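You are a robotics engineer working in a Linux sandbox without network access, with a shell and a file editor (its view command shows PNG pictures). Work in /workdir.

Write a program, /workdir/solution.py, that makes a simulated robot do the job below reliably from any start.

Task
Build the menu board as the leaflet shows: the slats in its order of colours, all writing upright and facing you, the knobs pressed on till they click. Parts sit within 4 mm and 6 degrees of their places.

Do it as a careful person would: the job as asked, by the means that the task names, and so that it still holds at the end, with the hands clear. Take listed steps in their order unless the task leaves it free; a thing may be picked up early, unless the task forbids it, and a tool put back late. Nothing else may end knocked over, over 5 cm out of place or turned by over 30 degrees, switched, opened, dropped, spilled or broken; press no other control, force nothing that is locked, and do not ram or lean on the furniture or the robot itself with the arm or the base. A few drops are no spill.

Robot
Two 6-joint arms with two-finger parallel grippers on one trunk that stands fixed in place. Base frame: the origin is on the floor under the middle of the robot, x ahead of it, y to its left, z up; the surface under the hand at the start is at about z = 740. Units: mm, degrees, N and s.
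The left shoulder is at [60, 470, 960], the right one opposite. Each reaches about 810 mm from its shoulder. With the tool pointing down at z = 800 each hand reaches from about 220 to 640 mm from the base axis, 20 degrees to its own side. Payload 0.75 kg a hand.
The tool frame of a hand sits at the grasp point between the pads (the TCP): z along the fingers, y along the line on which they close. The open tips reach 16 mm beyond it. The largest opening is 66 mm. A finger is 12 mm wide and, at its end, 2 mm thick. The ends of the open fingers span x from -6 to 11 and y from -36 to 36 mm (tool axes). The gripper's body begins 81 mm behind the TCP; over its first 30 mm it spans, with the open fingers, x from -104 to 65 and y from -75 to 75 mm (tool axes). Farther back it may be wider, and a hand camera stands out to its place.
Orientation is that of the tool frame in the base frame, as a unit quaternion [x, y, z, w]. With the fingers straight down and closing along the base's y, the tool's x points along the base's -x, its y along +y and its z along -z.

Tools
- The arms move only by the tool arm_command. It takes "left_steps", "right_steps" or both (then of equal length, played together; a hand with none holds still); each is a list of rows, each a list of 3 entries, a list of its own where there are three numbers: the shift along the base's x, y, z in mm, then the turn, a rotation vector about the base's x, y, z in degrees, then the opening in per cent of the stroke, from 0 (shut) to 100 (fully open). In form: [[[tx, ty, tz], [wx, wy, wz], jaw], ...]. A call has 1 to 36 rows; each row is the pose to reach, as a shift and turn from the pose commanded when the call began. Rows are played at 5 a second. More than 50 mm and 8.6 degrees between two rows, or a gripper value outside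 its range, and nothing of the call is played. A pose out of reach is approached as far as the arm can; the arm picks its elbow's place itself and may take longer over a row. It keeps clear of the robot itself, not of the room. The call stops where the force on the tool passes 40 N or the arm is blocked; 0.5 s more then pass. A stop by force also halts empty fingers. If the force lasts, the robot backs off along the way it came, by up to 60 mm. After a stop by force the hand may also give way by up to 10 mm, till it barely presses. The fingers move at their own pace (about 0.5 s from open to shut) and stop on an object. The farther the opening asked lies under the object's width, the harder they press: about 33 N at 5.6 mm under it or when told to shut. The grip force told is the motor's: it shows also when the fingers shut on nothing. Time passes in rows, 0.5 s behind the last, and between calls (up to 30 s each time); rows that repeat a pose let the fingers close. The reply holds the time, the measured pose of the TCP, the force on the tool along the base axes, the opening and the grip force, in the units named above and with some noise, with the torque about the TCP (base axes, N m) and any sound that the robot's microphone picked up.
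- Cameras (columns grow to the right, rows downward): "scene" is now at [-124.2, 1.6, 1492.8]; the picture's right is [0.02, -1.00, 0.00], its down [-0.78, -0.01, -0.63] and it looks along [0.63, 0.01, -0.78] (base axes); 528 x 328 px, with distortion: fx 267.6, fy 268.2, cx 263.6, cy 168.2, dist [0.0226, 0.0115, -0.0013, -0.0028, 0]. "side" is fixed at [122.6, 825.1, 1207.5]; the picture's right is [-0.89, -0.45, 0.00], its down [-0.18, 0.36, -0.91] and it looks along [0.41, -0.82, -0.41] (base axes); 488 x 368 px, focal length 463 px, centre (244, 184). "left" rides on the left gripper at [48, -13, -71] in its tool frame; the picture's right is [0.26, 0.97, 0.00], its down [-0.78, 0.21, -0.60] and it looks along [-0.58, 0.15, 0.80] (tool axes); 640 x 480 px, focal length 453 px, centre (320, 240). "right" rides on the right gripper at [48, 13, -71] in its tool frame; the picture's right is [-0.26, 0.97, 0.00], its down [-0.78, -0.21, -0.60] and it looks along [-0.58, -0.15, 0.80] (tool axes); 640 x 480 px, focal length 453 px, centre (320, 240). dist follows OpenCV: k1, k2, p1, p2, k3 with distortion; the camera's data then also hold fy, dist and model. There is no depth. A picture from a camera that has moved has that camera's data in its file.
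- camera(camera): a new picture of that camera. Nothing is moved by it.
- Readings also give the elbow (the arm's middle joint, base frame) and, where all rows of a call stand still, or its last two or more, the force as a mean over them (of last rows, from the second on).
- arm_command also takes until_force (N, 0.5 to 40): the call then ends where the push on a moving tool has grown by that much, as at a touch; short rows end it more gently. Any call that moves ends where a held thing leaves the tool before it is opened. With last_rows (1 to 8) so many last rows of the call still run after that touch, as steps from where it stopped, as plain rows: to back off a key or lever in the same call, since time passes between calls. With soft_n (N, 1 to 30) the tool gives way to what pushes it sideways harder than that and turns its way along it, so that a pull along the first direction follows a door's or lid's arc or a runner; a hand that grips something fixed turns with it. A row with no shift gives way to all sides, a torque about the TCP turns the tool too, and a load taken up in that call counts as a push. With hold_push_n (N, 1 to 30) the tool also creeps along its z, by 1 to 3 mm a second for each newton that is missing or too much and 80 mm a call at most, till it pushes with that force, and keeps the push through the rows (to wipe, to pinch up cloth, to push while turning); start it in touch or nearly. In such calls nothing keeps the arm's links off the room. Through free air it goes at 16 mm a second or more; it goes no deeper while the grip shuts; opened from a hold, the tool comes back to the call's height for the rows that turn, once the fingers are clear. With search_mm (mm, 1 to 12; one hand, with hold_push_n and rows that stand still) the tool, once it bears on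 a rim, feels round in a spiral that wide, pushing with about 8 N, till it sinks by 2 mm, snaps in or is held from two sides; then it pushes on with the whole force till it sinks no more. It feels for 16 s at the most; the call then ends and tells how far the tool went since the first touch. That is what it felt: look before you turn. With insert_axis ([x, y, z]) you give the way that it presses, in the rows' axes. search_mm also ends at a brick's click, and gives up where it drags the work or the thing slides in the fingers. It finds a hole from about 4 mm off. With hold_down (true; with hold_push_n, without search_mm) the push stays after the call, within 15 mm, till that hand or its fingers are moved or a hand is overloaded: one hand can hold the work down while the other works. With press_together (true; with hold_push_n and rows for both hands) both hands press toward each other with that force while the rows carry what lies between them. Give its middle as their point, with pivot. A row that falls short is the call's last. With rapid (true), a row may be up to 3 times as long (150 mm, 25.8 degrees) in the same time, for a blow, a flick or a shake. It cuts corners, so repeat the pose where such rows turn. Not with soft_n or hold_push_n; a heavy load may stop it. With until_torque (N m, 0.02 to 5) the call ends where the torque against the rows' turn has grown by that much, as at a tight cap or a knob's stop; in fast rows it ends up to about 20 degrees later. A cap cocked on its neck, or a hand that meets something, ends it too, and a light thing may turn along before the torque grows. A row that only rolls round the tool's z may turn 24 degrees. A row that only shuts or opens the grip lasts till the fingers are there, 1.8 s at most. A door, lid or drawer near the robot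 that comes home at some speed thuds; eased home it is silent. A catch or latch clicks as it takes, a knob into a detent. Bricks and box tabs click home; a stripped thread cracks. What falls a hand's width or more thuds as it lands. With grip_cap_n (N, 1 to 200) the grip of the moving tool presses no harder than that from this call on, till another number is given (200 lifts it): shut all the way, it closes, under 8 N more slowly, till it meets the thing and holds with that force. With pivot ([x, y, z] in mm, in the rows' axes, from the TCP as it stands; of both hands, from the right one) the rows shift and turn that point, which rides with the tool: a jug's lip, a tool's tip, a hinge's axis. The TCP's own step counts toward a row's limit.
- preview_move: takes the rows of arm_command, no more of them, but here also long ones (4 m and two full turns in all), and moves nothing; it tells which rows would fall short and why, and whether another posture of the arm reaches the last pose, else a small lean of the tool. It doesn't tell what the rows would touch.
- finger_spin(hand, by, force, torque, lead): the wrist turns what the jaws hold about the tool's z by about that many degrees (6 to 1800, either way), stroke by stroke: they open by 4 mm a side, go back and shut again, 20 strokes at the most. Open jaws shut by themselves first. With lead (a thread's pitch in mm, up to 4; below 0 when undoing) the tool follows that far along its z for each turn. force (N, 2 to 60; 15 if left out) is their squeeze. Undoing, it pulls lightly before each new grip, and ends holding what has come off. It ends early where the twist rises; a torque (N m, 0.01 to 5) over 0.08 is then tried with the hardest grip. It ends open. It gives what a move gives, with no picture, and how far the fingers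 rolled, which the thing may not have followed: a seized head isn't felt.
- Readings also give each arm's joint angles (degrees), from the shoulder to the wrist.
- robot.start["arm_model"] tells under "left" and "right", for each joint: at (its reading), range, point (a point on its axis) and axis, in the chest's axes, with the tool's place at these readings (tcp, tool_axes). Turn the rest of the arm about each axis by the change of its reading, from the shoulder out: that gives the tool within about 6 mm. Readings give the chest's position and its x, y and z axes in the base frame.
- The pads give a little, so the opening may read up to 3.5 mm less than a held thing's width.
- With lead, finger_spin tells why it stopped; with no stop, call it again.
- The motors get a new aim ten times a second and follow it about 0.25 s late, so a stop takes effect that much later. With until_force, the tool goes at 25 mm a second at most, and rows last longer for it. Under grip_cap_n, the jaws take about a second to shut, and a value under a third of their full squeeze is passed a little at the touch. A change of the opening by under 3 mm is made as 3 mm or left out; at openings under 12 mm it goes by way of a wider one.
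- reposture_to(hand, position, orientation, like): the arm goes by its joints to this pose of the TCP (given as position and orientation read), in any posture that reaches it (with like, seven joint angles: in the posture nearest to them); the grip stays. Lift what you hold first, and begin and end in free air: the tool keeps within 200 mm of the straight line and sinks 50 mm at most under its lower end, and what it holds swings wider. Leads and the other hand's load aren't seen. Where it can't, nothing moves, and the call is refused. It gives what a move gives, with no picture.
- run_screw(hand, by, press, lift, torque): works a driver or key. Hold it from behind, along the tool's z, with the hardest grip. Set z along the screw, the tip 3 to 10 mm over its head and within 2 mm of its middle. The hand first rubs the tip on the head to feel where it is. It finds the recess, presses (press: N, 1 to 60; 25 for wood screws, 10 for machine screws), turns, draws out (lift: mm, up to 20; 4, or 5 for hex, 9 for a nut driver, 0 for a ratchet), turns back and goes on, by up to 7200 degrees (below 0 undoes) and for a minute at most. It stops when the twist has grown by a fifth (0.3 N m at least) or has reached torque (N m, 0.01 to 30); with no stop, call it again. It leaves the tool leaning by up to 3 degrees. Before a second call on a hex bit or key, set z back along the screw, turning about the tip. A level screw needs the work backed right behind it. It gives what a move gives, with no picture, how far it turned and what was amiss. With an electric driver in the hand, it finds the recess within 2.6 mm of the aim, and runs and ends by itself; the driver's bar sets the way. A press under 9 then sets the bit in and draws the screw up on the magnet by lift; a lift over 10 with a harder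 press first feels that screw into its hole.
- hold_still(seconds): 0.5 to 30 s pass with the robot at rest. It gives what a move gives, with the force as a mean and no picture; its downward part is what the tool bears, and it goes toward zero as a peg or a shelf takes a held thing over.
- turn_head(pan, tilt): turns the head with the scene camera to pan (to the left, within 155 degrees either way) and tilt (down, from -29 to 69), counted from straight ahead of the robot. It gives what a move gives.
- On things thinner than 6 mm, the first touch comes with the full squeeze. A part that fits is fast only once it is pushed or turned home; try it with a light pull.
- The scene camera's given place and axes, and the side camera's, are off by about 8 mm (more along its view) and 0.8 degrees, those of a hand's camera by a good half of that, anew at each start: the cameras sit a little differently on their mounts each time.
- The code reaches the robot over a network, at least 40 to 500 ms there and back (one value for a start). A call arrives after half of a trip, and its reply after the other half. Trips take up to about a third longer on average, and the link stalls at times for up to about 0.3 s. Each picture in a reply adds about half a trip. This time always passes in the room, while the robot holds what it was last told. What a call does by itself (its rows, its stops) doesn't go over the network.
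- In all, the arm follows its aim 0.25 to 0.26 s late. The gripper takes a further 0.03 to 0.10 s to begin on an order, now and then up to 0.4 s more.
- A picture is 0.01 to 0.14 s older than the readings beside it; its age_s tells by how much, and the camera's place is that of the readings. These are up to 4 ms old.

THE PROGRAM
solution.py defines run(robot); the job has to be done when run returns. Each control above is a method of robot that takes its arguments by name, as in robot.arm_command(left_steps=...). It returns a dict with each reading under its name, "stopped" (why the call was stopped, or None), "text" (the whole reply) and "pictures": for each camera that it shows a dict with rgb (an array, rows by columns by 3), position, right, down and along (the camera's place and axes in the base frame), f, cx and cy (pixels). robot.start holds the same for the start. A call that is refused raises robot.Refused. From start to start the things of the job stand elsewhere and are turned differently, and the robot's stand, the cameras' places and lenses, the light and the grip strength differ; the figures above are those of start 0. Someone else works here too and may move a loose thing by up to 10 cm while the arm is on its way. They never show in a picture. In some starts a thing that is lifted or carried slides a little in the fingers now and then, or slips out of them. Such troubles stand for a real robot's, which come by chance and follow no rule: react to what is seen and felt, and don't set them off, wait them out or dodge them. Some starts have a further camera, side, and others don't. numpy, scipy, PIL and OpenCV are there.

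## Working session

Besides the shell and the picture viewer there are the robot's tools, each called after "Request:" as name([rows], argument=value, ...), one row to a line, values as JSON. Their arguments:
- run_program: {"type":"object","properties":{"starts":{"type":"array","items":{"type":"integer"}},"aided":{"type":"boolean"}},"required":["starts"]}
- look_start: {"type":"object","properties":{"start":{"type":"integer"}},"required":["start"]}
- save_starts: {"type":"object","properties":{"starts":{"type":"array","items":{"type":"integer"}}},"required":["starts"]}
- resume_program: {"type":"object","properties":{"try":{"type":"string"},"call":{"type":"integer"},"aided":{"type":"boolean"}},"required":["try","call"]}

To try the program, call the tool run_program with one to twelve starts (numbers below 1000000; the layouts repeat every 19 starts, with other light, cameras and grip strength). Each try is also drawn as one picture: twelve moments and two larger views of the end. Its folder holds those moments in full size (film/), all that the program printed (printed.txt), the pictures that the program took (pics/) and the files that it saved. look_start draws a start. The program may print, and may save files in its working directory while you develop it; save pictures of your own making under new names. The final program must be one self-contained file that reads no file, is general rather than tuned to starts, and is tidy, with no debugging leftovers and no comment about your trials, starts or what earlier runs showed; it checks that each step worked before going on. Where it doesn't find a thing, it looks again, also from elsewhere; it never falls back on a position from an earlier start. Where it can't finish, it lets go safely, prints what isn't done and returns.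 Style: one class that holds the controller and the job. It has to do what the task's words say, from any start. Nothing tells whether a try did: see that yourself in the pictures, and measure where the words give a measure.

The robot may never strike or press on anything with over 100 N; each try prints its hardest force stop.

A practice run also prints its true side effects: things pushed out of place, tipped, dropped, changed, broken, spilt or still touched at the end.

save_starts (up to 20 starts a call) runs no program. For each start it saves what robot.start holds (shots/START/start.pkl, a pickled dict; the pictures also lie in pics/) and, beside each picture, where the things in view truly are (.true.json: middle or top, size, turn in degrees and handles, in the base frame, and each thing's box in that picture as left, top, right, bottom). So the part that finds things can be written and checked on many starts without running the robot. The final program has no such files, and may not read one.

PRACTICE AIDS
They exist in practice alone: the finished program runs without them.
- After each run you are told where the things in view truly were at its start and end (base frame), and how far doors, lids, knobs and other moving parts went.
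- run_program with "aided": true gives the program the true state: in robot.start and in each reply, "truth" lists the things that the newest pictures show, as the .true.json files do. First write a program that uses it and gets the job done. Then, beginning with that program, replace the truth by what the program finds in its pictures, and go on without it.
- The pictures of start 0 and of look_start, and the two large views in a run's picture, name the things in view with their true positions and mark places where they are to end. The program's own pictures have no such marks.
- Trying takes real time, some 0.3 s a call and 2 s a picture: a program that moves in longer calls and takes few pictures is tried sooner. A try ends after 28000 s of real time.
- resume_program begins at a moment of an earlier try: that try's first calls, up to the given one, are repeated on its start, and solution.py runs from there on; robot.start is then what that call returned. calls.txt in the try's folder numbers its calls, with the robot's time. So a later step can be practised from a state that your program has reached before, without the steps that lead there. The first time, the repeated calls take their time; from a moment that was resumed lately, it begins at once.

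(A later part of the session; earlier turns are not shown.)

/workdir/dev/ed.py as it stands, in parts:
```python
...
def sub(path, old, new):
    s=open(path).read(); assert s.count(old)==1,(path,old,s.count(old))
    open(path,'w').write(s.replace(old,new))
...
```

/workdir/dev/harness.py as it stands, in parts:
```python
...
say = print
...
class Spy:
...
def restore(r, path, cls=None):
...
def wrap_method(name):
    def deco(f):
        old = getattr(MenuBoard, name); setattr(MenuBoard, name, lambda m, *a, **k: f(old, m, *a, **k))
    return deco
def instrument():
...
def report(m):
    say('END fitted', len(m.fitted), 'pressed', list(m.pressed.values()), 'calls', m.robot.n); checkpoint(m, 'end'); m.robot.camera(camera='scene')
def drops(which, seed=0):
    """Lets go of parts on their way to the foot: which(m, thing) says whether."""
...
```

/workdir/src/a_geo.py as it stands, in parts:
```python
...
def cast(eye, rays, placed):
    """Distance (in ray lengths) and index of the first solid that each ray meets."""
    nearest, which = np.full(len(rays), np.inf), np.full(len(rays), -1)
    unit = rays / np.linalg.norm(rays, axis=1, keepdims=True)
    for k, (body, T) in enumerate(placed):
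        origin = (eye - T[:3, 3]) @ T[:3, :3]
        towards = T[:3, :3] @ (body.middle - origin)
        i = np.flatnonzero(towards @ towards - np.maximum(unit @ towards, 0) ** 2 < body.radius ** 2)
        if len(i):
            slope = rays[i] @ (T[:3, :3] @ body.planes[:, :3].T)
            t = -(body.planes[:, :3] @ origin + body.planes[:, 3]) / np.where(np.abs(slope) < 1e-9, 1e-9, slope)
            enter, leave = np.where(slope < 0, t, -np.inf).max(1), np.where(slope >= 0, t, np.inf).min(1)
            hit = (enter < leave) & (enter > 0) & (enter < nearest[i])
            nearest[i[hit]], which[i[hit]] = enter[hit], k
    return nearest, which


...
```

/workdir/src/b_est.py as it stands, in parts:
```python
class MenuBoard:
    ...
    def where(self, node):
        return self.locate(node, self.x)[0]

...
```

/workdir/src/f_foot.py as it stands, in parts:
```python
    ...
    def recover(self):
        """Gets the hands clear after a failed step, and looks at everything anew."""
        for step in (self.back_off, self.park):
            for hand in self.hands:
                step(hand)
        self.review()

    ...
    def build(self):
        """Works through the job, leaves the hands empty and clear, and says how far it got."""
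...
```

```bash
cd /workdir; cat src/f_foot.py src/z_run.py; cat dev/harness.py dev/build.py dev/res.sh dev/ed.py dev/e12.py dev/e13.py
```

```text
    # ------------------------------------------------------------ the foot

    FLOOR = grid(range(0, 1000, 5), range(-700, 700, 5), TABLE + 10)
    FOOTPRINTS = {"foot": grid(range(-150, 151, 20), range(-45, 46, 18), 0), "rail": grid(range(-140, 141, 20), (-14, 14), 0)}

    @staticmethod
    def least(room, points):
        """The least value of a map over FLOOR under each stack of points."""
        cells = ((points[..., :2] - (0, -700)) / 5).round().astype(int).clip(0, (199, 279))
        return room.reshape(200, 280)[cells[..., 0], cells[..., 1]].min(-1)

    def drags(self):
        """Yields ways to drag the foot to where it faces the robot, cheapest first, as lists of steps."""
        T, small, footprint = self.where(self.foot), [self.rail, *self.knobs], self.FOOTPRINTS["foot"]
        fixed = np.minimum(self.room_at(self.FLOOR, [thing for thing in self.things if thing not in (self.foot, *small)]), self.FLOOR[:, 0] - 180)
        maps = [fixed] + [self.room_at(self.FLOOR, [thing]) for thing in small]
        margins = [min(14, self.least(room, apply(T, footprint)) - 1) for room in maps]
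        pinches = [Record(hand=hand, end=end, skew=skew, cost=9 + 2 * (pads[2, 2] > -0.999) + 3 * skew,
                          grip=frame((140.35 * end, 0, 6.5 - skew / 8)) @ turn(Y, end * skew * DEG) @ pads @ frame(np.negative(TIPS)))
                   for hand in self.hands for end in (-1, 1) for skew in (0, 13) for pads in fan(0 * Z, (90, -90), (-8, 0, 8))]
        waves, seen = collections.defaultdict(dict), set()

        def queue(cost, before, pose, pinch):
            key = (pose[0] // 20, pose[1] // 20, round(pose[2] / (2.5 * DEG)) % 144, pinch)
            if key not in seen:
                waves[cost].setdefault(key, Record(pose=pose, pinch=pinch, before=before, swept=before.swept if before else (), paid=False))
        queue(0, None, footing(T), None)
        while waves:
            cost = min(waves)
            wave = collections.defaultdict(list)
            for key, step in waves.pop(cost).items():
                if key not in seen:
                    wave[step.pinch].append((key, step))
            for key, step in wave.pop("site", ()):
                seen.add(key)
                way = [step.before]
                while way[0].before:
                    way.insert(0, way[0].before)
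                yield way
            for key, step in wave.pop(None, ()):
                seen.add(key)
                x, y, yaw = step.pose
                if abs(wrap(yaw + np.pi / 2)) < 3.5 * DEG and x > self.front + 10:
                    queue(cost + 1 + int(((x - 385) / (14 if x > 385 else 22)) ** 2 + (y / 20) ** 2), step, step.pose, "site")
                for pinch in pinches:
                    if not (pinch.skew and step.before):  # a skewed pinch only serves to get at a foot that lies far off
                        queue(cost + pinch.cost, step, step.pose, pinch)
            for pinch, members in wave.items():
                seen.update(key for key, _ in members)
                poses, before = (np.array(values) for values in zip(*((step.pose, step.before.pose) for _, step in members)))
                frames = on_table(*poses.T, 15)
                points = np.concatenate([apply(frames, footprint), apply(on_table(*(poses + before).T / 2, 15), footprint)], 1)
                blocked = np.array([self.least(room, points) < margin for room, margin in zip(maps, margins)])
                q = self.joints(pinch.hand, frames @ pinch.grip)
                leap = np.abs(q - self.joints(pinch.hand, on_table(*before.T, 15) @ pinch.grip)).max(1)
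                free = np.flatnonzero(~blocked[0] & (slack(q) > 5 * DEG) & (leap < 1) & (poses[:, 0] > self.front))
                for i in free[self.clearance(pinch.hand, q[free], 27, [self.foot, *small], alone=True) > 9] if len(free) else ():
                    step = members[i][1]
                    hit = tuple(thing for thing, touched in zip(small, blocked[1:, i]) if touched and thing not in step.swept)
                    step.swept, then, yaw = step.swept + hit, cost + 1 + 12 * len(hit), step.pose[2]
                    spins = [round(yaw / (15 * DEG) + way) * 15 * DEG - yaw for way in (-0.6, 0.6)]
                    for drive, spin in ((-25, 0), (25, 0), (0, spins[0]), (0, spins[1])):
                        queue(then, step, wheeled(step.pose, pinch.end, drive, spin), pinch)
                    queue(then, step, step.pose, None)

    def track_foot(self, hand, held):
        """Looks where the pinched foot has got to."""
        self.attach(self.foot, None, on_table(*footing(self.where(hand.tool) @ inv(held)), 15), spread(0, 0))
        self.loosen(self.foot, spread((2, 2, 0.5), (0.3, 0.3, 3)), self.where(self.foot) @ frame(held[:3, 3]))
        if not self.saw(self.look(hand), self.foot) or hand.gap < 14:
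            self.foot.sure = False
            raise Failed("the foot doesn't follow the hand")

    def drag(self, way):
        """Pinches the wall between the foot's end and its hole, and goes along the way as far as this pinch does."""
        pinch = way[1].pinch
        hand, poses = pinch.hand, [step.pose for step in itertools.takewhile(lambda step: step.pinch, way[2:])]
        self.park(self.other(hand))
        self.close_on(hand, self.foot, pinch.grip, 19.3, 27)
        held = inv(self.where(self.foot)) @ self.where(hand.tool)

        def go(poses):
            tools = np.concatenate([self.where(hand.tool)[None], on_table(*np.transpose(poses), 15) @ held])
            self.follow(hand, self.joints(hand, np.vstack([between(a, b, np.arange(1, 7) / 6) for a, b in zip(tools, tools[1:])])), learn=False)
            self.track_foot(hand, held)
            print("   drag", np.array(poses[-1]) / (1, 1, DEG), show(self.where(self.foot)), self.reading[hand.name + "_ft_force"])
        for first in range(0, len(poses), 4):
            go(poses[first:first + 4])
        aim = poses[-1]
        for _ in range(3):
            miss = wrap(poses[-1][2] - heading(self.where(self.foot)))
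            if 1.4 * DEG < abs(miss) < 12 * DEG:
                aim = wheeled(aim, pinch.end, 0, miss)
                go([aim])
        self.glide(hand, self.where(self.foot) @ held, learn=False)
        self.set_gap(hand, 27)
        self.rise(hand, 50)
        self.lay_flat(self.foot)
        self.sight(self.foot, hand)

    # ------------------------------------------------------------ the job

    def steps(self):
        """For each part in the leaflet's order: the things that will do, and the frames on the foot that they may take."""
        steps = [(self.posts, frame((x, 0, 88)) @ turn(Z, (0, np.pi))) for x in HOLES]
        for (level, paint), (kind, x) in itertools.product(enumerate(self.order), (("dish", -39.5), ("price", 84.5))):
            steps.append(([slat for slat in self.slats if (slat.kind, slat.paint) == (kind, paint)], frame([(x, 0, 31 + 32 * level)])))
        return steps + [([self.rail], frame([(0, 0, 157)]))] + [(self.knobs, frame((x, 0, 183)) @ turn(Z, np.arange(8) * np.pi / 4)) for x in HOLES]

    def way_to_fit(self, things, places, spare=3.5):
        """The best plan, or None, to fit one of these things."""
        entry = RIM[things[0].kind] - BOTTOM[things[0].kind] - places[0, 2, 3]
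        plans = (self.way_to_move(thing, self.foot, places, entry, spare) for thing in things if thing.parent is not self.foot)
        return min(filter(None, plans), key=lambda plan: plan.cost, default=None)

    @contextlib.contextmanager
    def in_thought(self):
        """What is rearranged within this is put back afterwards."""
        x, P, places = self.x.copy(), self.P.copy(), [(thing, thing.parent, thing.pose) for thing in self.things]
        try:
            yield
        finally:
            self.x, self.P = x, P
            for thing, parent, pose in places:
                thing.parent, thing.pose = parent, pose

    def rehearse(self, site, only=None):
        """The parts that couldn't be fitted with the foot at `site`; with `only`, no other part is tried."""
        stuck = []
        with self.in_thought():
            self.attach(self.foot, None, on_table(*site, 15), spread(0, 0))
            for things, places in self.steps()[len(self.fitted):]:
                if only in things:
                    return [] if self.way_to_fit([only], places) else [only]
                plan = None if only else self.way_to_fit(things, places)
                thing = plan.thing if plan else next(thing for thing in things if thing.parent is not self.foot)
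                stuck += [] if plan else [thing]
                self.attach(thing, self.foot, places[0], spread(0, 0))
        return stuck

    def room_for(self, thing):
        """A map over FLOOR of the room that the other things and the table's edges leave."""
        x, y = self.FLOOR.T[:2]
        return np.minimum(self.room_at(self.FLOOR, [other for other in self.things if other is not thing]), np.minimum(x - self.front, 520 - np.abs(y)) + 18)

    def way_to_clear(self, thing, poses):
        """A plan, or None, to lay a part off the foot's way through `poses`, on a spot from which it can be fitted later."""
        room, rest = self.room_for(thing), settled(thing.solids, frame(R=self.where(thing)[:3, :3]))
        long = thing not in self.knobs or rest[2, 2] < 0.5
        with self.in_thought():
            for pose in poses:
                self.attach(self.foot, None, on_table(*pose, 15), spread(0, 0))
                room = np.minimum(room, self.room_at(self.FLOOR, [self.foot]) - 10)
        spots = np.array(list(itertools.product(range(230, 620, 15), range(-510, 511, 15), np.arange(0, 360, 15 if long else 360) * DEG)))
        frames = on_table(*spots.T, -TABLE) @ rest
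        room = self.least(room, apply(frames, thing_balls(thing.solids, 30)[:, :3]))
        reach = cdist(spots[:, :2], [hand.shoulder[:2, 3] for hand in self.hands]).min(1)
        far = np.linalg.norm(spots[:, :2] - self.where(thing)[:2, 3], axis=1)
        cost = np.where(room > 16, np.abs(reach - 400) / 8 + far / 30 - np.minimum(room, 45), np.inf)
        for _ in range(60):
            k = cost.argmin()
            if np.isinf(cost[k]):
                break
            cost[(np.linalg.norm(spots[:, :2] - spots[k, :2], axis=1) < 40) & (np.abs(wrap(spots[:, 2] - spots[k, 2])) < 20 * DEG)] = np.inf
            plan = self.way_to_move(thing, None, frames[k] @ turn(Z, np.arange(1 if long else 8) * np.pi / 4), 0, 2)
            with self.in_thought():
                self.attach(thing, None, frames[k], spread(0, 0))
                if plan and not self.rehearse(poses[-1], thing):
                    return plan
        return None

    def way_to_fetch(self):
        """A plan, or None, to slide the rail to where it is easier to reach, with any pinch that gets at it."""
        start, shifts, plans = self.where(self.rail), grid(range(-100, 101, 10), range(-100, 101, 10), 0), []
        grips = np.vstack([fan((x, 0, 4 + abs(skew) / 6), (0, 180), range(-50, 51, 10)) @ turn(X, skew * DEG) @ frame(np.negative(PADS))
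                           for x in range(-120, 121, 40) for skew in range(-28, 29, 4)])
        room = self.least(self.room_for(self.rail), apply(start, self.FOOTPRINTS["rail"]) + np.linspace(0, shifts, 8)[:, :, None])
        shifts = shifts[room.min(0) > min(room[0, 0] - 1, 22)]
        for hand in self.hands:
            awkward = np.abs(cdist(start[:2, 3] + np.vstack([shifts, 0 * Z])[:, :2], [hand.shoulder[:2, 3]])[:, 0] - 400)
            if awkward.min() < awkward[-1] - 20:
                shift = shifts[awkward.argmin()]
                q = np.array([self.joints(hand, frame(p) @ start @ grips) for p in (55 * Z, 0 * Z, shift / 2, shift, shift + 50 * Z)])
                cost = strain(q).mean(0) + 50 * (1 + grips[:, 2, 2]) + 150 * np.abs(grips[:, 2, 1]) + self.random.uniform(0, 4 * self.setbacks, len(grips))
                plans += [Record(cost=cost[i] + awkward.min(), hand=hand, grip=grips[i], shift=shift)
                          for i in sorted(np.flatnonzero(slack(q).min(0) > 2 * DEG), key=cost.__getitem__)[:80]
                          if self.clearance(hand, q[:, i], 44, [self.rail], alone=True).min() > 2]
        return min(plans, key=lambda plan: plan.cost, default=None)

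    def fetch(self, plan):
        """Slides the rail along the table."""
        hand = plan.hand
        self.park(self.other(hand))
        self.close_on(hand, self.rail, plan.grip, 29.5, 44)
        self.glide(hand, frame(plan.shift) @ self.where(self.rail) @ plan.grip, learn=False)
        self.attach(self.rail, None, self.where(hand.tool) @ inv(plan.grip), spread(0, 0))
        self.set_gap(hand, 44)
        self.rise(hand, 50)
        self.lay_flat(self.rail)
        self.sight(self.rail, hand)

    def make_way(self, things, poses):
        """An action with its plan, or None, that gets one of these parts off the foot's way through `poses`, or within reach."""
        for thing in things:
            if thing.parent is None and self.shifted[thing] < 6:
                move = self.carry, self.way_to_move(thing, None, self.where(thing)[None], 0, 2) and self.way_to_clear(thing, poses)
                if not move[1] and thing is self.rail:
                    move = self.fetch, self.way_to_fetch()
                if not move[1] and thing.fallen:
                    move = self.rake, self.way_to_rake(thing)
                if move[1]:
                    self.shifted[thing] += 1
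                    return move
        return None

    def prospects(self):
        """Yields ways for the foot, each with the parts to be shifted first; at last also ways that leave some part out of reach."""
        rest = []
        for way in itertools.islice(self.drags(), 25):
            stuck = self.rehearse(way[-1].pose)
            print("  way", len(way), np.array(way[-1].pose) / (1, 1, DEG), "strokes", sum(not s.pinch for s in way) - 1, [t.kind for t in way[-1].swept], [t.kind for t in stuck])
            rest.append((len(stuck), way))
            if all(thing.parent is None for thing in stuck):
                yield way, stuck or way[-1].swept
        for _, way in sorted(rest, key=lambda entry: entry[0]):
            yield way, way[-1].swept

    def next_move(self):
        """What brings the foot nearer to a site where the board can be built: an action with its plan, or None once it is there."""
        for way, in_way in self.prospects():
            if not in_way:
                return (self.drag, way) if len(way) > 1 else None
            move = self.make_way(in_way, [step.pose for step in way])
            if move:
                return move
        raise Failed("no site for the foot")

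    def begin_next(self):
        """Moves the foot, or what is in its way, till it faces the robot; after that, fits the next part."""
        self.review()
        move = None if self.fitted else self.next_move()
        if not move:
            things, places = self.steps()[len(self.fitted)]
< truncated lines 245-254 >
... for thing in self.group(self.foot)[1:] if thing not in self.fitted), None)
        knob = next((thing for thing in self.fitted if thing in self.knobs and thing not in self.pressed), None)
        if self.front is None:
            self.survey()
        elif laden and self.setbacks % 3 == 0:
            return self.put_back(laden)
        elif laden:
            self.carry(laden.plan)
        elif unchecked:
            self.check_fit(unchecked)
        elif knob:
            self.pressed[knob] = bool(self.heard) or self.press(knob)
        else:
            self.begin_next()
        self.setbacks = 0

    def back_off(self, hand):
        """Gets a hand up and away after a failed step, and notes a part that it has lost."""
        thing, plan = hand.load, hand.plan
        if thing and not self.grips(hand, plan.width):
            hand.load = None
            self.lose(thing, [plan.home, (plan.base, plan.place)])
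        if not hand.load and hand.jaw == 0 and hand.gap > 3:
            self.set_gap(hand, hand.gap + 8)
        if self.clearance(hand, hand.q[None], alone=True)[0] < 25:
            self.rise(hand, 40)
        self.take_command(hand)

    def recover(self):
        """Gets the hands clear after a failed step, and looks at everything anew."""
        for step in (self.back_off, self.park):
            for hand in self.hands:
                step(hand)
        self.review()

    def attempt(self, step, *arguments):
        """Runs a step, and tells whether it worked."""
        try:
            step(*arguments)
        except (Failed, ValueError, self.robot.Refused) as trouble:
            print("Trouble:", trouble)
            self.setbacks += 1
            return False
        return True

    def build(self):
        """Works through the job, leaves the hands empty and clear, and says how far it got."""
        worked = True
        for _ in range(85):
            if len(self.pressed) < len(HOLES) and self.setbacks < 8:
                worked = (worked or self.attempt(self.recover)) and self.attempt(self.advance)
        for hand in self.hands:
            if hand.load and not self.attempt(self.put_back, hand) and hand.load:
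                self.attempt(self.set_down, hand)
            if not self.attempt(self.park, hand) and self.attempt(self.back_off, hand):
                self.attempt(self.park, hand)
        missing = collections.Counter(part.kind for part in self.parts if part not in self.fitted)
        undone = [f"{count} x {kind} not fitted" for kind, count in missing.items()] + ["a knob has not clicked"] * list(self.pressed.values()).count(False)
        print("Not done: " + "; ".join(undone) if undone else "The menu board is built.")


def run(robot):
    MenuBoard(robot).build()


# ================================================================= development harness
import json, pickle, time, sys, os
LOG = open('log.txt', 'w') if __name__ != 'offline' else sys.stdout
say = print
def print(*a, **k):
    say(*a, **k, file=LOG); LOG.flush()
import types
sys.modules['sol'] = types.ModuleType('sol'); sys.modules['sol'].Record = Record; Record.__module__ = 'sol'
np.set_printoptions(precision=2, suppress=True, linewidth=200)


SPY = [None]; VERBOSE = False
class Spy:
    def __init__(self, robot):
        SPY[0] = self
        self._r = robot; self.start = robot.start; self.Refused = robot.Refused; self.n = 0; self.truth = {}; self.last = robot.start

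    def __getattr__(self, name):
        f = getattr(self._r, name)
        def call(**k):
            self.n += 1
            r = f(**k)
            if name != 'camera': self.last = r
            if r.get('truth') is not None and name == 'camera': self.truth = r['truth']
            extra = [l for l in r['text'].split('\n') if not l.startswith(('t:', 'left_', 'right_', 'chest', 'head pan', 'truth')) and l.strip() and 'allow a turn' not in l and 'every row is' not in l and 'stops so far' not in l]
            if extra and name != 'camera': print('   [%d %s]' % (self.n, name), ' | '.join(extra)[:400])
            return r
        return call


def overlay(m, view, name):
    im = cv2.resize(np.uint8(view.rgb[:, :, ::-1]), None, fx=1 if view.hand else 2, fy=1 if view.hand else 2, interpolation=cv2.INTER_CUBIC)
    k = 1 if view.hand else 2
    things = m.things + view.fingers
    e = m.expected_edges(view, things, m.x)
    if len(e.owner):
        px = project(view, e.points)[0]; off = edge_offsets(view, e, px, np.full(len(px), 3.))
        for p, o in zip(px, off):
            q = ((p + .5) * k - .5) * 16
            cv2.circle(im, (int(q[0]), int(q[1])), 18, (0, 0, 255) if np.isnan(o) else (0, 255, 0) if abs(o) < 1.2 else (255, 0, 255), -1, cv2.LINE_AA, 4)
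    cv2.imwrite(name + '.jpg', im)


def from_truth(m, things):
    by = {}
    for t in things: by.setdefault(t['name'], []).append(t)
    T = lambda t: frame(t['centre'], rot(t['yaw'] * DEG * Z))
    flat = spread((3, 3, 0.1), (0.05, 0.05, 1.5))
    m.foot = m.add('foot', None, T(by['menu board foot'][0]), flat); m.rail = m.add('rail', None, T(by['top rail'][0]), flat)
    m.knobs = [m.add('knob', None, T(t), flat) for t in by['post knob']]
    m.posts = [m.add('post', None, T(t), flat) for t in by['grooved post']]
    m.slats = {(n, c): m.add(n, None, T(t), spread((3, 3, 0.2), (0.7, 0.1, 1.5)), c) for n in ('dish', 'price') for t, c in zip(by[n + ' slat'], (YELLOW, BLUE, RED, GREEN))}
    for n, k in (('dish rack', 'dish slat'), ('price rack', 'price slat'), ('post rack', 'grooved post')):
        c = np.mean([t['centre'] for t in by[k]], 0); c[2] = 740
        m.add(n, None, frame(c, rot(by[k][0]['yaw'] * DEG * Z)), flat)


def show(T):
    return '%s yaw %.1f tilt %.1f' % (T[:3, 3].round(1), heading(T) / DEG, np.arccos(np.clip(T[2, 2], -1, 1)) / DEG)



def checkpoint(m, name):
    d = {k: v for k, v in vars(m).items() if k != 'robot'}
    d['reading'] = {k: v for k, v in d['reading'].items() if k != 'pictures'}
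    pickle.dump((m.robot.n, d), open('ck_%s.pkl' % name, 'wb'))


def restore(r, path, cls=None):
    m = (cls or MenuBoard).__new__(cls or MenuBoard); r.n, d = pickle.load(open('/workdir/runs/' + path, 'rb')); vars(m).update(d); m.robot = r
    if not hasattr(m, 'fitted'): m.fitted = []; m.heard = ''; m.front = min(apply(m.where(t), corners_of(t.solids))[:, 0].min() for t in m.things)
    if not hasattr(m, 'parts'):
        m.parts = [*m.posts, *m.slats, m.rail, *m.knobs]
        for t in set(m.things + m.parts): t.fallen = False; t.read = True; t.solids = shape(t.kind, t.paint)
    if not hasattr(m, 'shifted'): m.shifted = collections.Counter()
    if not hasattr(m, 'pressed'):
        m.pressed = {}; m.setbacks = 0
        for h in m.hands: h.plan = None
    return m


def corners(m, t):
    p = np.vstack([b.points for b in t.solids]); return apply(m.where(t), np.array(list(itertools.product(*zip(p.min(0), p.max(0))))))


def look(m, h, tag=''):
    v = m.picture(h); m.study(v); overlay(m, v, 'v%03d%s' % (m.robot.n, tag))
    print('  look', m.robot.n, h.name if h else 'scene', tag, [(t.kind, int(v.matched[t][0]), int(v.matched[t][1])) for t in m.things if v.matched.get(t, (0, 0))[1] > 9 and (not m.saw(v, t) or t.parent)])
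    return v


def true_of(m, name, near=None):
    ts = [t for t in m.robot.truth if t['name'] == name]
    if near is not None: ts = sorted(ts, key=lambda t: np.linalg.norm(np.subtract(t['centre'], near)))[:1]
    return [(t['centre'], t['yaw'], t['tilt']) for t in ts]


def calibrate(m, n=6):
    for h in m.hands:
        T = frame(m.read_pose(h)[:3, 3] + 20 * Z, m.read_pose(h)[:3, :3])
        m.take_reading(m.robot.reposture_to(hand=h.name, position=T[:3, 3].tolist(), orientation=Rotation.from_matrix(T[:3, :3]).as_quat().tolist())); h.command = T
        v = m.picture(h); m.match(v, [h.tool])
    for h in m.hands: m.travel(h, PARKED, 40)
    for h in m.hands:
        seen = []
        near = [t for t in m.things if t.kind in (('dish rack', 'foot', 'rail') if h is m.left else ('price rack', 'post rack', 'foot'))]
        for i in range(n):
            Q = m.viewpoints(h, corners(m, near[i % 3]), 330 if i < 3 else 250, 50 if i < 3 else 30, seen, 45)
            m.travel(h, Q[0], 45 if i < 3 else 25); seen.append(Q[0])
            v = m.picture(h)
            if i < 2: m.match(v, [h.tool])
            m.study(v)
        m.travel(h, PARKED)


NAMES={'foot':'menu board foot','rail':'top rail','knob':'post knob','post':'grooved post','dish':'dish slat','price':'price slat'}
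def truth(m, t):
    T = m.where(t); c = [x for x in m.robot.truth if x['name'] == NAMES.get(t.kind)]
    if not c: return '(no truth)'
    c = min(c, key=lambda x: np.linalg.norm(x['centre'] - T[:3, 3])); return 'true %s yaw %.0f tilt %.0f' % (np.array(c['centre']), c['yaw'], c['tilt'])
def wrap_method(name):
    def deco(f):
        old = getattr(MenuBoard, name); setattr(MenuBoard, name, lambda m, *a, **k: f(old, m, *a, **k))
    return deco
def instrument():
    @wrap_method('study')
    def _(old, m, v):
        old(m, v)
        if not hasattr(v, 'done'): v.done = 1
        overlay(m, v, 'v%04d' % m.robot.n)
        bad = ' '.join('!%s:%d/%d' % (t.kind, *v.matched[t][:2]) for t in m.things if v.matched.get(t, (0, 0))[1] > 14 and not m.saw(v, t))
        if bad: print('    look', m.robot.n, v.hand.name if v.hand else 'scene', bad)
        return v
    @wrap_method('feel_way')
    def _(old, m, h, goal, entry, aside):
        n = m.robot.n; ok = old(m, h, goal, entry, aside); b = frame(BOTTOM[h.load.kind] * Z)
        print('   feel', m.robot.n, ok, 'steps', m.robot.n - n, aside, (inv(goal @ b) @ m.where(h.load) @ b)[:3, 3] - (0, 0, entry), m.reading[h.name + '_ft_force']); return ok
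    @wrap_method('check_load')
    def _(old, m, h):
        t = h.load; a = inv(m.where(h.tool)) @ m.where(t); v = old(m, h); d = frame(np.negative(PADS)) @ inv(m.where(h.tool)) @ m.where(t) @ inv(a) @ frame(PADS)
        if np.linalg.norm(d[:3, 3]) > 1.5 or np.linalg.norm(rotvec(d[:3, :3])) > 2 * DEG: print('   SLID', m.robot.n, t.kind, d[:3, 3], rotvec(d[:3, :3]) / DEG, 'gap', h.gap)
        if not m.saw(v, t): print('   UNSEEN', m.robot.n, t.kind)
        return v
    def step(old, m, p):
        t = p.thing if isinstance(p, Record) else m.foot
        print('DRAG' if t is m.foot else 'FIT' if p.base is m.foot else 'ASIDE', t.kind, 'call', m.robot.n, 't %.0f' % m.reading['t'], *((p.hand.name, 'cost %.0f low %.0f' % (p.cost, p.low), 'grip', show(p.grip)) if hasattr(p, 'hand') else ()))
        try: old(m, p)
        finally: print('   est', show(m.where(t)), truth(m, t), '| foot', show(m.where(m.foot)), truth(m, m.foot))
    @wrap_method('inch')
    def _(old, m, h, point, shift, yaw=0.):
        local = apply(inv(m.where(h.tool)), [point]); q = h.q; c = inverse(inv(h.shoulder) @ h.command[None])[0]; old(m, h, point, shift, yaw)
        p = h.plan; rim = (m.where(p.base) @ p.place @ frame(BOTTOM[p.thing.kind] * Z))[:3, 3] + p.entry * Z
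        print('      inch', h.name, p.thing.kind, 'at', point - rim, 'want', np.array(shift), 'got', apply(m.where(h.tool), local)[0] - point, 'dcmd', (inverse(inv(h.shoulder) @ h.command[None])[0] - c) / DEG, 'dq', (h.q - q) / DEG, 'lag', (c - q) / DEG, 'f', m.reading[h.name + '_ft_force'])
    for name in ('carry', 'drag'): wrap_method(name)(step)
    @wrap_method('fetch')
    def _(old, m, p):
        print('FETCH call', m.robot.n, p.hand.name, p.shift, show(p.grip), 'skew %.0f' % (np.arcsin(p.grip[2, 1]) / DEG))
        try: old(m, p)
        finally: print('   est', show(m.where(m.rail)), truth(m, m.rail))
    @wrap_method('rake')
    def _(old, m, p):
        print('RAKE call', m.robot.n, p.hand.name, p.shift, show(m.where(p.thing) @ p.tool), 'from', show(m.where(p.thing))); old(m, p)
    @wrap_method('press')
    def _(old, m, t):
        print('PRESS call', m.robot.n); return old(m, t)
    @wrap_method('advance')
    def _(old, m):
        checkpoint(m, '%04d' % m.robot.n); return old(m)
    @wrap_method('recover')
    def _(old, m):
        checkpoint(m, '%04dr' % m.robot.n); print('RECOVER call', m.robot.n); old(m)
    global print
    plain = print
    def print(*a, **k):
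        plain(*a, **k)
        if a and str(a[0]) == 'Trouble:': say('@%d' % SPY[0].n, str(a[1]).replace('; the commanded pose is now the measured one', '')[:110])
def report(m):
    say('END fitted', len(m.fitted), 'pressed', list(m.pressed.values()), 'calls', m.robot.n); checkpoint(m, 'end'); m.robot.camera(camera='scene')
def drops(which, seed=0):
    """Lets go of parts on their way to the foot: which(m, thing) says whether."""
    rng = np.random.default_rng(seed)
    @wrap_method('travel')
    def _(old, m, h, goal, margin=22):
        t = h.load
        if not hasattr(m, 'dropped'): m.dropped = []
        if t and margin == 15 and h.plan.base is m.foot and t not in m.dropped and which(m, t):
            m.dropped.append(t); path = m.route(h, goal, margin); path = path[(len(path) - 1) % 3::3]; k = rng.integers(1, len(path) + 1)
            m.follow(h, path[:k]); say('@%d DROP %s at %s' % (m.robot.n, t.kind, m.where(t)[:3, 3].round()))
            m.set_gap(h, h.gap + 12); m.set_gap(h, 0); raise Failed('dropped on purpose')
        return old(m, h, goal, margin)
    @wrap_method('adopt')
    def _(old, m, t, *a):
        old(m, t, *a); T = m.where(t)
        print('ADOPT call', m.robot.n, t.kind, show(T), 'up', T[2, :3], 'on', t.parent and t.parent.kind, truth(m, t))
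import sys,glob,re
parts=sorted(glob.glob('/workdir/src/[a-y]_*.py'))
s=''.join(open(p).read() for p in parts)
if len(sys.argv)>1: s+=open('/workdir/dev/harness.py').read()+open(sys.argv[1]).read()
else:
    s=re.sub(r'(?m)^ +print\("(GUESS|FALLEN|READ|COLOURS|ORDER| +GONE| +press| +drag| +way)".*\n','',s)+open('/workdir/src/z_run.py').read()
s=s.replace('\n\n\n    # ---','\n\n    # ---')
compile(s,'solution.py','exec')
open('/workdir/solution.py','w').write(s)
print(len(s.split('\n')),'lines')
#!/bin/bash
# res.sh 027_start0/ck_0560.pkl [r]  : builds a program that resumes from a checkpoint
cat > /tmp/e_res.py <<F
def run(robot):
    instrument();m=restore(Spy(robot),'$1')
    if '$2'=='r':
        try: m.recover()
        except Failed as e: say('recover failed',e)
    m.build();report(m)
F
python3 /workdir/dev/build.py /tmp/e_res.py
A,B,C,D,E,F=['/workdir/src/'+x for x in('a_geo.py','b_est.py','c_find.py','d_move.py','e_hand.py','f_foot.py')]
H='/workdir/dev/harness.py'
def sub(path, old, new):
    s=open(path).read(); assert s.count(old)==1,(path,old,s.count(old))
    open(path,'w').write(s.replace(old,new))
def between_(path, a, b, new):
    s=open(path).read(); i=s.index(a); j=s.index(b,i) if b else len(s)
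    open(path,'w').write(s[:i]+new+s[j:])
L='/workdir/src/e_lost.py'
def run(robot):
    instrument();m=MenuBoard(Spy(robot));m.build();report(m)
def run(robot):
    instrument();drops(lambda m,t: t in m.slats and len(m.fitted)<9);m=MenuBoard(Spy(robot));m.build();report(m)
```

```bash
cd /workdir; python3 - <<'E'
exec(open('/workdir/dev/ed.py').read())
sub(A,"""            t = -(body.planes[:, :3] @ origin + body.planes[:, 3]) / np.where(np.abs(slope) < 1e-9, 1e-9, slope)
""","""            slope[np.abs(slope) < 1e-9] = 1e-9
            t = -(body.planes[:, :3] @ origin + body.planes[:, 3]) / slope
""")
E
sed -n 240,258p src/f_foot.py; cat dev/mock.py; cd dev; (timeout 500 python3 t50.py 1 40 dish price > /tmp/t50a.txt 2>&1 &) ; timeout 500 python3 t50.py 2 40 post knob > /tmp/t50b.txt 2>&1; sleep 20; grep -v direct /tmp/t50a.txt;  grep -v ' direct ' /tmp/t50b.txt
```

```text
        """Moves the foot, or what is in its way, till it faces the robot; after that, fits the next part."""
        self.review()
        move = None if self.fitted else self.next_move()
        if not move:
            things, places = self.steps()[len(self.fitted)]
            plan = self.way_to_fit(things, places, 1)
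            move = (self.carry, plan) if plan else self.make_way(things, [footing(self.where(self.foot))])
            if not move:
                raise Failed(f"no way to fit the {things[0].kind}")
        move[0](move[1])

    def advance(self):
        """Does the next thing that the job needs."""
        laden = next((hand for hand in self.hands if hand.load), None)
        unchecked = next((thing for thing in self.group(self.foot)[1:] if thing not in self.fitted), None)
        knob = next((thing for thing in self.fitted if thing in self.knobs and thing not in self.pressed), None)
        if self.front is None:
            self.survey()
        elif laden and self.setbacks % 3 == 0:
exec(open('/workdir/dev/t15.py').read())
def load(s): return restore(Fake(),'%s_start%d/ck_survey.pkl'%('025' if s<10 else '026',s))
K=0.36
def px(p): return (int((560-p[1])*K*16),int((880-p[0])*K*16))
def poly(im,T,solids,col,fill=False):
    c=apply(T,corners_of(solids));h=cv2.convexHull(np.array([px(p) for p in c]))
    cv2.fillPoly(im,[h],col,cv2.LINE_AA,4) if fill else cv2.polylines(im,[h],True,col,1,cv2.LINE_AA,4)
def draw(m,title=''):
    im=np.full((int(720*K),int(1160*K),3),245,np.uint8)
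    for h in m.hands: cv2.circle(im,px(h.shoulder[:3,3]),int(590*K*16),(200,200,200),1,cv2.LINE_AA,4)
    for t in m.things:
        col={'foot':(60,140,200),'rail':(0,160,0),'knob':(0,0,0),'leaflet':(220,200,200),'post':(0,0,200),'dish':(200,0,0),'price':(200,0,0)}.get(t.kind,(160,160,160))
        poly(im,m.where(t),t.solids,col,True)
        if t.kind in('foot','rail'): cv2.circle(im,px(apply(m.where(t),[(45,0,0)])[0]),32,(255,255,255),-1,cv2.LINE_AA,4)
    cv2.putText(im,title,(4,14),0,.45,(0,0,0));cv2.rectangle(im,(0,0),im.shape[1::-1],(0,0,0))
    return im
def save(ims,name,cols=4):
    ims=ims+[np.zeros_like(ims[0])]*(-len(ims)%cols);cv2.imwrite(name,np.vstack([np.hstack(ims[i:i+cols]) for i in range(0,len(ims),cols)]))
start58/ck_0309.pkl price 4 [ 369. -188.] yaw -5 up [-0. -1.  0.] room 4 rake [-69.55  18.63   0.  ] 4s
start58/ck_0459.pkl price 8 [ 328. -147.] yaw -66 up [-0.  1.  0.] room 5 rake [-67.88 -67.88   0.  ] 3s
start61/ck_0418.pkl dish 5 [441.  94.] yaw -91 up [-0. -1.  0.] room 7 rake [40.  0.  0.] 2s
start66/ck_0376.pkl price 6 [ 446. -151.] yaw -107 up [0. 1. 0.] room 11 carry right cost 43 low 9 [ 24.  45.  83. -19.  55. -65.] 2s
start51/ck_0331.pkl price 6 [491. -48.] yaw -136 up [-0.  1.  0.] room 25 rake [20.78 12.    0.  ] 7s
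start52/ck_0334.pkl dish 7 [494. 164.] yaw -53 up [-0.  1. -0.] room 1 rake [56.  0.  0.] 14s
start56/ck_0576.pkl price 8 [ 304. -193.] yaw -6 up [ 0. -1.  0.] room 18 carry right cost 42 low 9 [ 30.  42.  89.  25.  41. -71.] 5s
start64/ck_0184.pkl post 1 [489. -72.] yaw -12 up [ 0. -1.  0.] room 1 carry right cost 57 low 9 [ -0.  34. 102.  -2.  53.  -2.] 1s
start58/ck_0140.pkl post 0 [512. -41.] yaw 6 up [ 0.  1. -0.] room 42 carry left cost 96 low 9 [-45.  28. 119.  39.  21. 113.] 1s
start52/ck_0066.pkl post 0 [ 425. -285.] yaw -101 up [ 0. -1.  0.] room 0 carry right cost 88 low 9 [ 56.  30. 111.   6.  31. 148.] 5s
start55/ck_0158.pkl post 0 [ 360. -124.] yaw -86 up [-0. -1.  0.] room 0 carry right cost 43 low 9 [ 48.  64.  47.  28.  50. 119.] 1s
start55/ck_0241.pkl post 2 [ 321. -133.] yaw 100 up [-0. -1.  0.] room 2 rake [128.   0.   0.] 2s
start56/ck_0772.pkl knob 13 [ 330. -236.] yaw 114 up [ 0. -1.  0.] room 0 rake [-62.35  36.     0.  ] 2s
start60/ck_0124.pkl post 0 [ 447. -275.] yaw -95 up [-0.  1.  0.] room 14 rake [144.   0.   0.] 2s
start51/ck_0186.pkl post 2 [ 438. -203.] yaw 129 up [ 1.  0. -0.] room 0 rake [160.   0.   0.] 2s
[(('knob', 'direct'), 16), (('knob', 'rake'), 1), (('post', 'carry'), 4), (('post', 'direct'), 16), (('post', 'rake'), 3)]
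```

```bash
cd /workdir; cat > dev/res.sh <<'E'
#!/bin/bash
# res.sh 027_start0/ck_0560.pkl [r] [drop condition] [seed] [stop after n fitted] : builds a program that resumes from a checkpoint
cat > /tmp/e_res.py <<F
def run(robot):
    instrument();drops(lambda m,t: ${3:-False}, ${4:-0});m=restore(Spy(robot),'$1');m.dropped=[]
    class Enough(Exception): pass
    @wrap_method('begin_next')
    def _(old,m):
        if len(m.fitted)>=${5:-99}: raise Enough()
        old(m)
    if '$2'=='r':
        try: m.recover()
        except Failed as e: say('recover failed',e)
    try: m.build()
    except Enough: pass
    report(m)
F
python3 /workdir/dev/build.py /tmp/e_res.py
E
dev/res.sh 041_start64/ck_0399r.pkl r "t in m.slats and len(m.fitted) in (5,6,7)" 1 8; ls runs | tail -5; ls runs/041_start64 | grep ck_
```

```text
2182 lines
039_start66
040_start61
040_start64
040_start66
041_start64
ck_0000.pkl
ck_0064.pkl
ck_0087.pkl
ck_0123.pkl
ck_0146.pkl
ck_0168.pkl
ck_0191.pkl
ck_0227.pkl
ck_0233.pkl
ck_0266.pkl
ck_0268.pkl
ck_0301.pkl
ck_0303.pkl
ck_0321r.pkl
ck_0336.pkl
ck_0375.pkl
ck_0381.pkl
ck_0399r.pkl
ck_0414.pkl
ck_0415r.pkl
ck_0420.pkl
ck_0421r.pkl
ck_0424.pkl
ck_0425r.pkl
ck_0430.pkl
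ck_0431r.pkl
ck_0434.pkl
ck_0435r.pkl
ck_0440.pkl
ck_0441r.pkl
ck_0444.pkl
ck_end.pkl
```

Request:
resume_program(try="041_start64", call=399, aided=true)

```text
start 64: the program ran to its end; ended at 1550 s after 369 calls; force stops 0; side effects: none; picture: runs/042_start64/film.png
truly, at the start (base frame, mm): menu board foot middle [547.0, 38.0, 755.0], turned 65.0 degrees; grooved post middle [444.0, -302.0, 839.0], turned -89.0 degrees; grooved post middle [524.0, -301.0, 839.0], turned -89.0 degrees; grooved post middle [604.0, -300.0, 839.0], turned -89.0 degrees; dish slat middle [494.0, 315.0, 761.0], turned -84.0 degrees; dish slat middle [375.0, 304.0, 761.0], turned -84.0 degrees; dish slat middle [554.0, 321.0, 761.0], turned -84.0 degrees; dish slat middle [435.0, 310.0, 761.0], turned -84.0 degrees; price slat middle [466.0, -188.0, 761.0], turned -99.0 degrees; price slat middle [585.0, -207.0, 761.0], turned -99.0 degrees; price slat middle [407.0, -179.0, 761.0], turned -99.0 degrees; price slat middle [525.0, -198.0, 761.0], turned -99.0 degrees; top rail middle [296.0, 161.0, 753.0], turned -92.0 degrees; post knob middle [443.0, -419.0, 753.0], turned 178.0 degrees; post knob middle [360.0, -339.0, 753.0], turned 23.0 degrees; post knob middle [341.0, -404.0, 753.0], turned -64.0 degrees
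truly, at the end (base frame, mm): menu board foot middle [381.0, 22.0, 755.0], turned -90.0 degrees; grooved post middle [381.0, 150.0, 843.0], turned -90.0 degrees; grooved post middle [381.0, -24.0, 843.0], turned -91.0 degrees; grooved post middle [380.0, -102.0, 843.0], turned -90.0 degrees; dish slat middle [381.0, 62.0, 786.0], turned -90.0 degrees; dish slat middle [381.0, 61.0, 818.0], turned -90.0 degrees; dish slat middle [386.0, 66.0, 849.0], turned -87.0 degrees; dish slat middle [430.0, 310.0, 761.0], turned -84.0 degrees; price slat middle [380.0, -63.0, 786.0], turned -91.0 degrees; price slat middle [380.0, -63.0, 818.0], turned -91.0 degrees; price slat middle [404.0, -179.0, 761.0], turned -99.0 degrees; price slat middle [522.0, -198.0, 761.0], turned -99.0 degrees; top rail middle [451.0, 462.0, 753.0], turned -2.0 degrees; post knob middle [443.0, -419.0, 753.0], turned 178.0 degrees; post knob middle [360.0, -339.0, 753.0], turned 23.0 degrees; post knob middle [341.0, -404.0, 753.0], turned -64.0 degrees
@504 DROP dish at [455. 164. 969.]
@506 dropped on purpose
@587 DROP price at [446. -90. 938.]
@589 dropped on purpose
@670 DROP dish at [ 461.   62. 1014.]
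@672 dropped on purpose
END fitted 8 pressed [] calls 767
```

```bash
cd /workdir; grep -v "inch\|    look" runs/042_start64/log.txt | cut -c1-220
```

```text
RECOVER call 399
FALLEN price [ 451.  -129.   749.8] yaw 84.4 tilt 69.1 0.05 [0.23]
FALLEN price [ 452.8 -125.2  744.1] yaw 85.1 tilt 91.3 0.14 [0.26 0.31]
ADOPT call 412 price [ 452.8 -125.2  743. ] yaw -94.9 tilt 90.0 up [-0.  1.  0.] on None true [ 454. -123.  743.] yaw -94 tilt 90
READ price [ nan 0.96  nan 0.36]
RAKE call 416 right [41.57 24.    0.06] [ 454.8 -128.2  763.4] yaw 120.0 tilt 180.0 from [ 453.  -125.1  742.9] yaw -94.4 tilt 90.0
FALLEN price [ 501.3 -108.9  756.8] yaw 88.1 tilt 40.8 0.07 [0.18]
FALLEN price [ 496.7 -100.8  744.7] yaw 86.5 tilt 89.4 0.12 [0.23 0.26]
ADOPT call 435 price [ 496.7 -100.8  743. ] yaw -93.5 tilt 90.0 up [-0.  1. -0.] on None true [497. -97. 743.] yaw -94 tilt 90
READ price [ nan 0.96  nan 0.35]
FIT price call 438 t 904 right cost 76 low 96 grip [  4.5 -14.6   0. ] yaw -171.0 tilt 90.0
   SLID 452 price [ 1.69 -0.06 -0.01] [-0.1  -0.58 -0.1 ] gap 30.6
   feel 474 True steps 8 [0. 0.] [-0.01 -0.34 -7.11] [-1.0, -3.6, 2.4]
   [482 arm_command] heard: thud
   est [379.4 -64.1 786.6] yaw -90.6 tilt 0.0 true [ 405. -179.  761.] yaw -99 tilt 0 | foot [380.3  20.4 755.6] yaw -90.6 tilt 0.0 true [381.  22. 755.] yaw -90 tilt 0
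FIT dish call 489 t 997 left cost 6 low 0 grip [20.3  0.  20.9] yaw 180.0 tilt 165.0
   est [455.9 162.9 970.1] yaw -78.2 tilt 16.9 true [381.  62. 786.] yaw -90 tilt 0 | foot [380.3  20.3 755.6] yaw -90.6 tilt 0.0 true [381.  22. 755.] yaw -90 tilt 0
Trouble: dropped on purpose
RECOVER call 506
FALLEN dish [462.  167.8 743.9] yaw 134.2 tilt 87.6 0.17 [0.28]
FALLEN dish [461.9 167.8 743.5] yaw 133.8 tilt 88.8 0.2 [0.27 0.28]
ADOPT call 519 dish [461.9 167.8 743. ] yaw -46.2 tilt 90.0 up [-0.  1. -0.] on None true [461. 169. 743.] yaw -46 tilt 90
READ dish [ nan 0.56  nan 0.42]
FIT dish call 523 t 1065 left cost 61 low 66 grip [  5.9 -14.4   0. ] yaw -162.0 tilt 90.0
   feel 557 True steps 7 [0. 0.] [-0.58 -0.45 -4.82] [-1.0, 3.8, 1.6]
   est [380.8  59.8 818.7] yaw -90.6 tilt 0.1 true [381.  62. 786.] yaw -90 tilt 0 | foot [380.3  20.4 755.6] yaw -90.6 tilt 0.1 true [381.  22. 755.] yaw -90 tilt 0
FIT price call 572 t 1154 right cost 20 low 40 grip [ 3.9  0.  20.2] yaw 180.0 tilt 175.0
   [588 arm_command] heard: thud
   est [446.9 -88.6 937.8] yaw -93.2 tilt 0.1 true [380. -63. 786.] yaw -90 tilt 0 | foot [380.3  20.4 755.7] yaw -90.6 tilt 0.0 true [381.  22. 755.] yaw -90 tilt 0
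Trouble: dropped on purpose
RECOVER call 589
FALLEN price [ 454.7 -110.1  776.4] yaw 144.7 tilt 64.8 0.09 [0.19]
FALLEN price [464.4 -85.6 746. ] yaw 96.2 tilt 98.4 0.15 [0.27 0.27]
ADOPT call 602 price [464.4 -85.6 743. ] yaw -83.8 tilt 90.0 up [-0.  1.  0.] on None true [466. -82. 743.] yaw -84 tilt 90
READ price [ nan 0.76  nan 0.37]
FIT price call 606 t 1222 right cost 68 low 66 grip [  3.5 -16.    0. ] yaw 36.0 tilt 90.0
   feel 640 True steps 6 [0. 0.] [-0.64 -0.32 -5.76] [-2.6, -2.6, 1.7]
   est [379.4 -64.2 818.6] yaw -90.6 tilt 0.0 true [380. -63. 786.] yaw -90 tilt 0 | foot [380.3  20.3 755.7] yaw -90.6 tilt 0.0 true [381.  22. 755.] yaw -90 tilt 0
FIT dish call 655 t 1316 left cost 0 low 0 grip [ 3.   0.  20.5] yaw 180.0 tilt 180.0
   [671 arm_command] heard: thud
   est [ 459.3   62.4 1015.7] yaw -103.9 tilt 14.7 true [381.  61. 818.] yaw -90 tilt 0 | foot [380.3  20.3 755.7] yaw -90.6 tilt 0.0 true [381.  22. 755.] yaw -90 tilt 0
Trouble: dropped on purpose
RECOVER call 672
FALLEN dish [457.4  73.8 743.2] yaw -93.1 tilt 90.6 0.21 [0.33]
FALLEN dish [457.4  74.1 743. ] yaw -92.9 tilt 89.8 0.24 [0.32 0.29]
ADOPT call 685 dish [457.4  74.1 743. ] yaw -92.9 tilt 90.0 up [ 0.  1. -0.] on None true [457.  76. 743.] yaw -93 tilt 90
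READ dish [  nan  0.16   nan -0.07]
RAKE call 689 left [32.    0.    0.04] [453.9  75.5 763.5] yaw -15.0 tilt 180.0 from [457.4  74.6 743. ] yaw -92.9 tilt 90.0
FALLEN dish [486.9  70.9 745.7] yaw -92.7 tilt 80.9 0.28 [0.32]
FALLEN dish [487.2  68.4 743.8] yaw 87.5 tilt 87.9 0.28 [0.33 0.28]
ADOPT call 710 dish [487.2  68.4 743. ] yaw -92.6 tilt 90.0 up [0. 1. 0.] on None true [486.  72. 743.] yaw -92 tilt 90
READ dish [ nan 0.07  nan 0.25]
FIT dish call 713 t 1452 left cost 47 low 21 grip [-9.2 11.   0. ] yaw 45.0 tilt 90.0
READ dish [0.88  nan 0.25  nan]
   feel 750 True steps 8 [0. 0.] [-0.06 -1.41 -6.84] [-4.0, 2.7, 1.4]
   est [380.8  59.8 850.8] yaw -90.7 tilt 0.0 true [381.  61. 818.] yaw -90 tilt 0 | foot [380.2  20.3 755.7] yaw -90.7 tilt 0.0 true [381.  22. 755.] yaw -90 tilt 0
```

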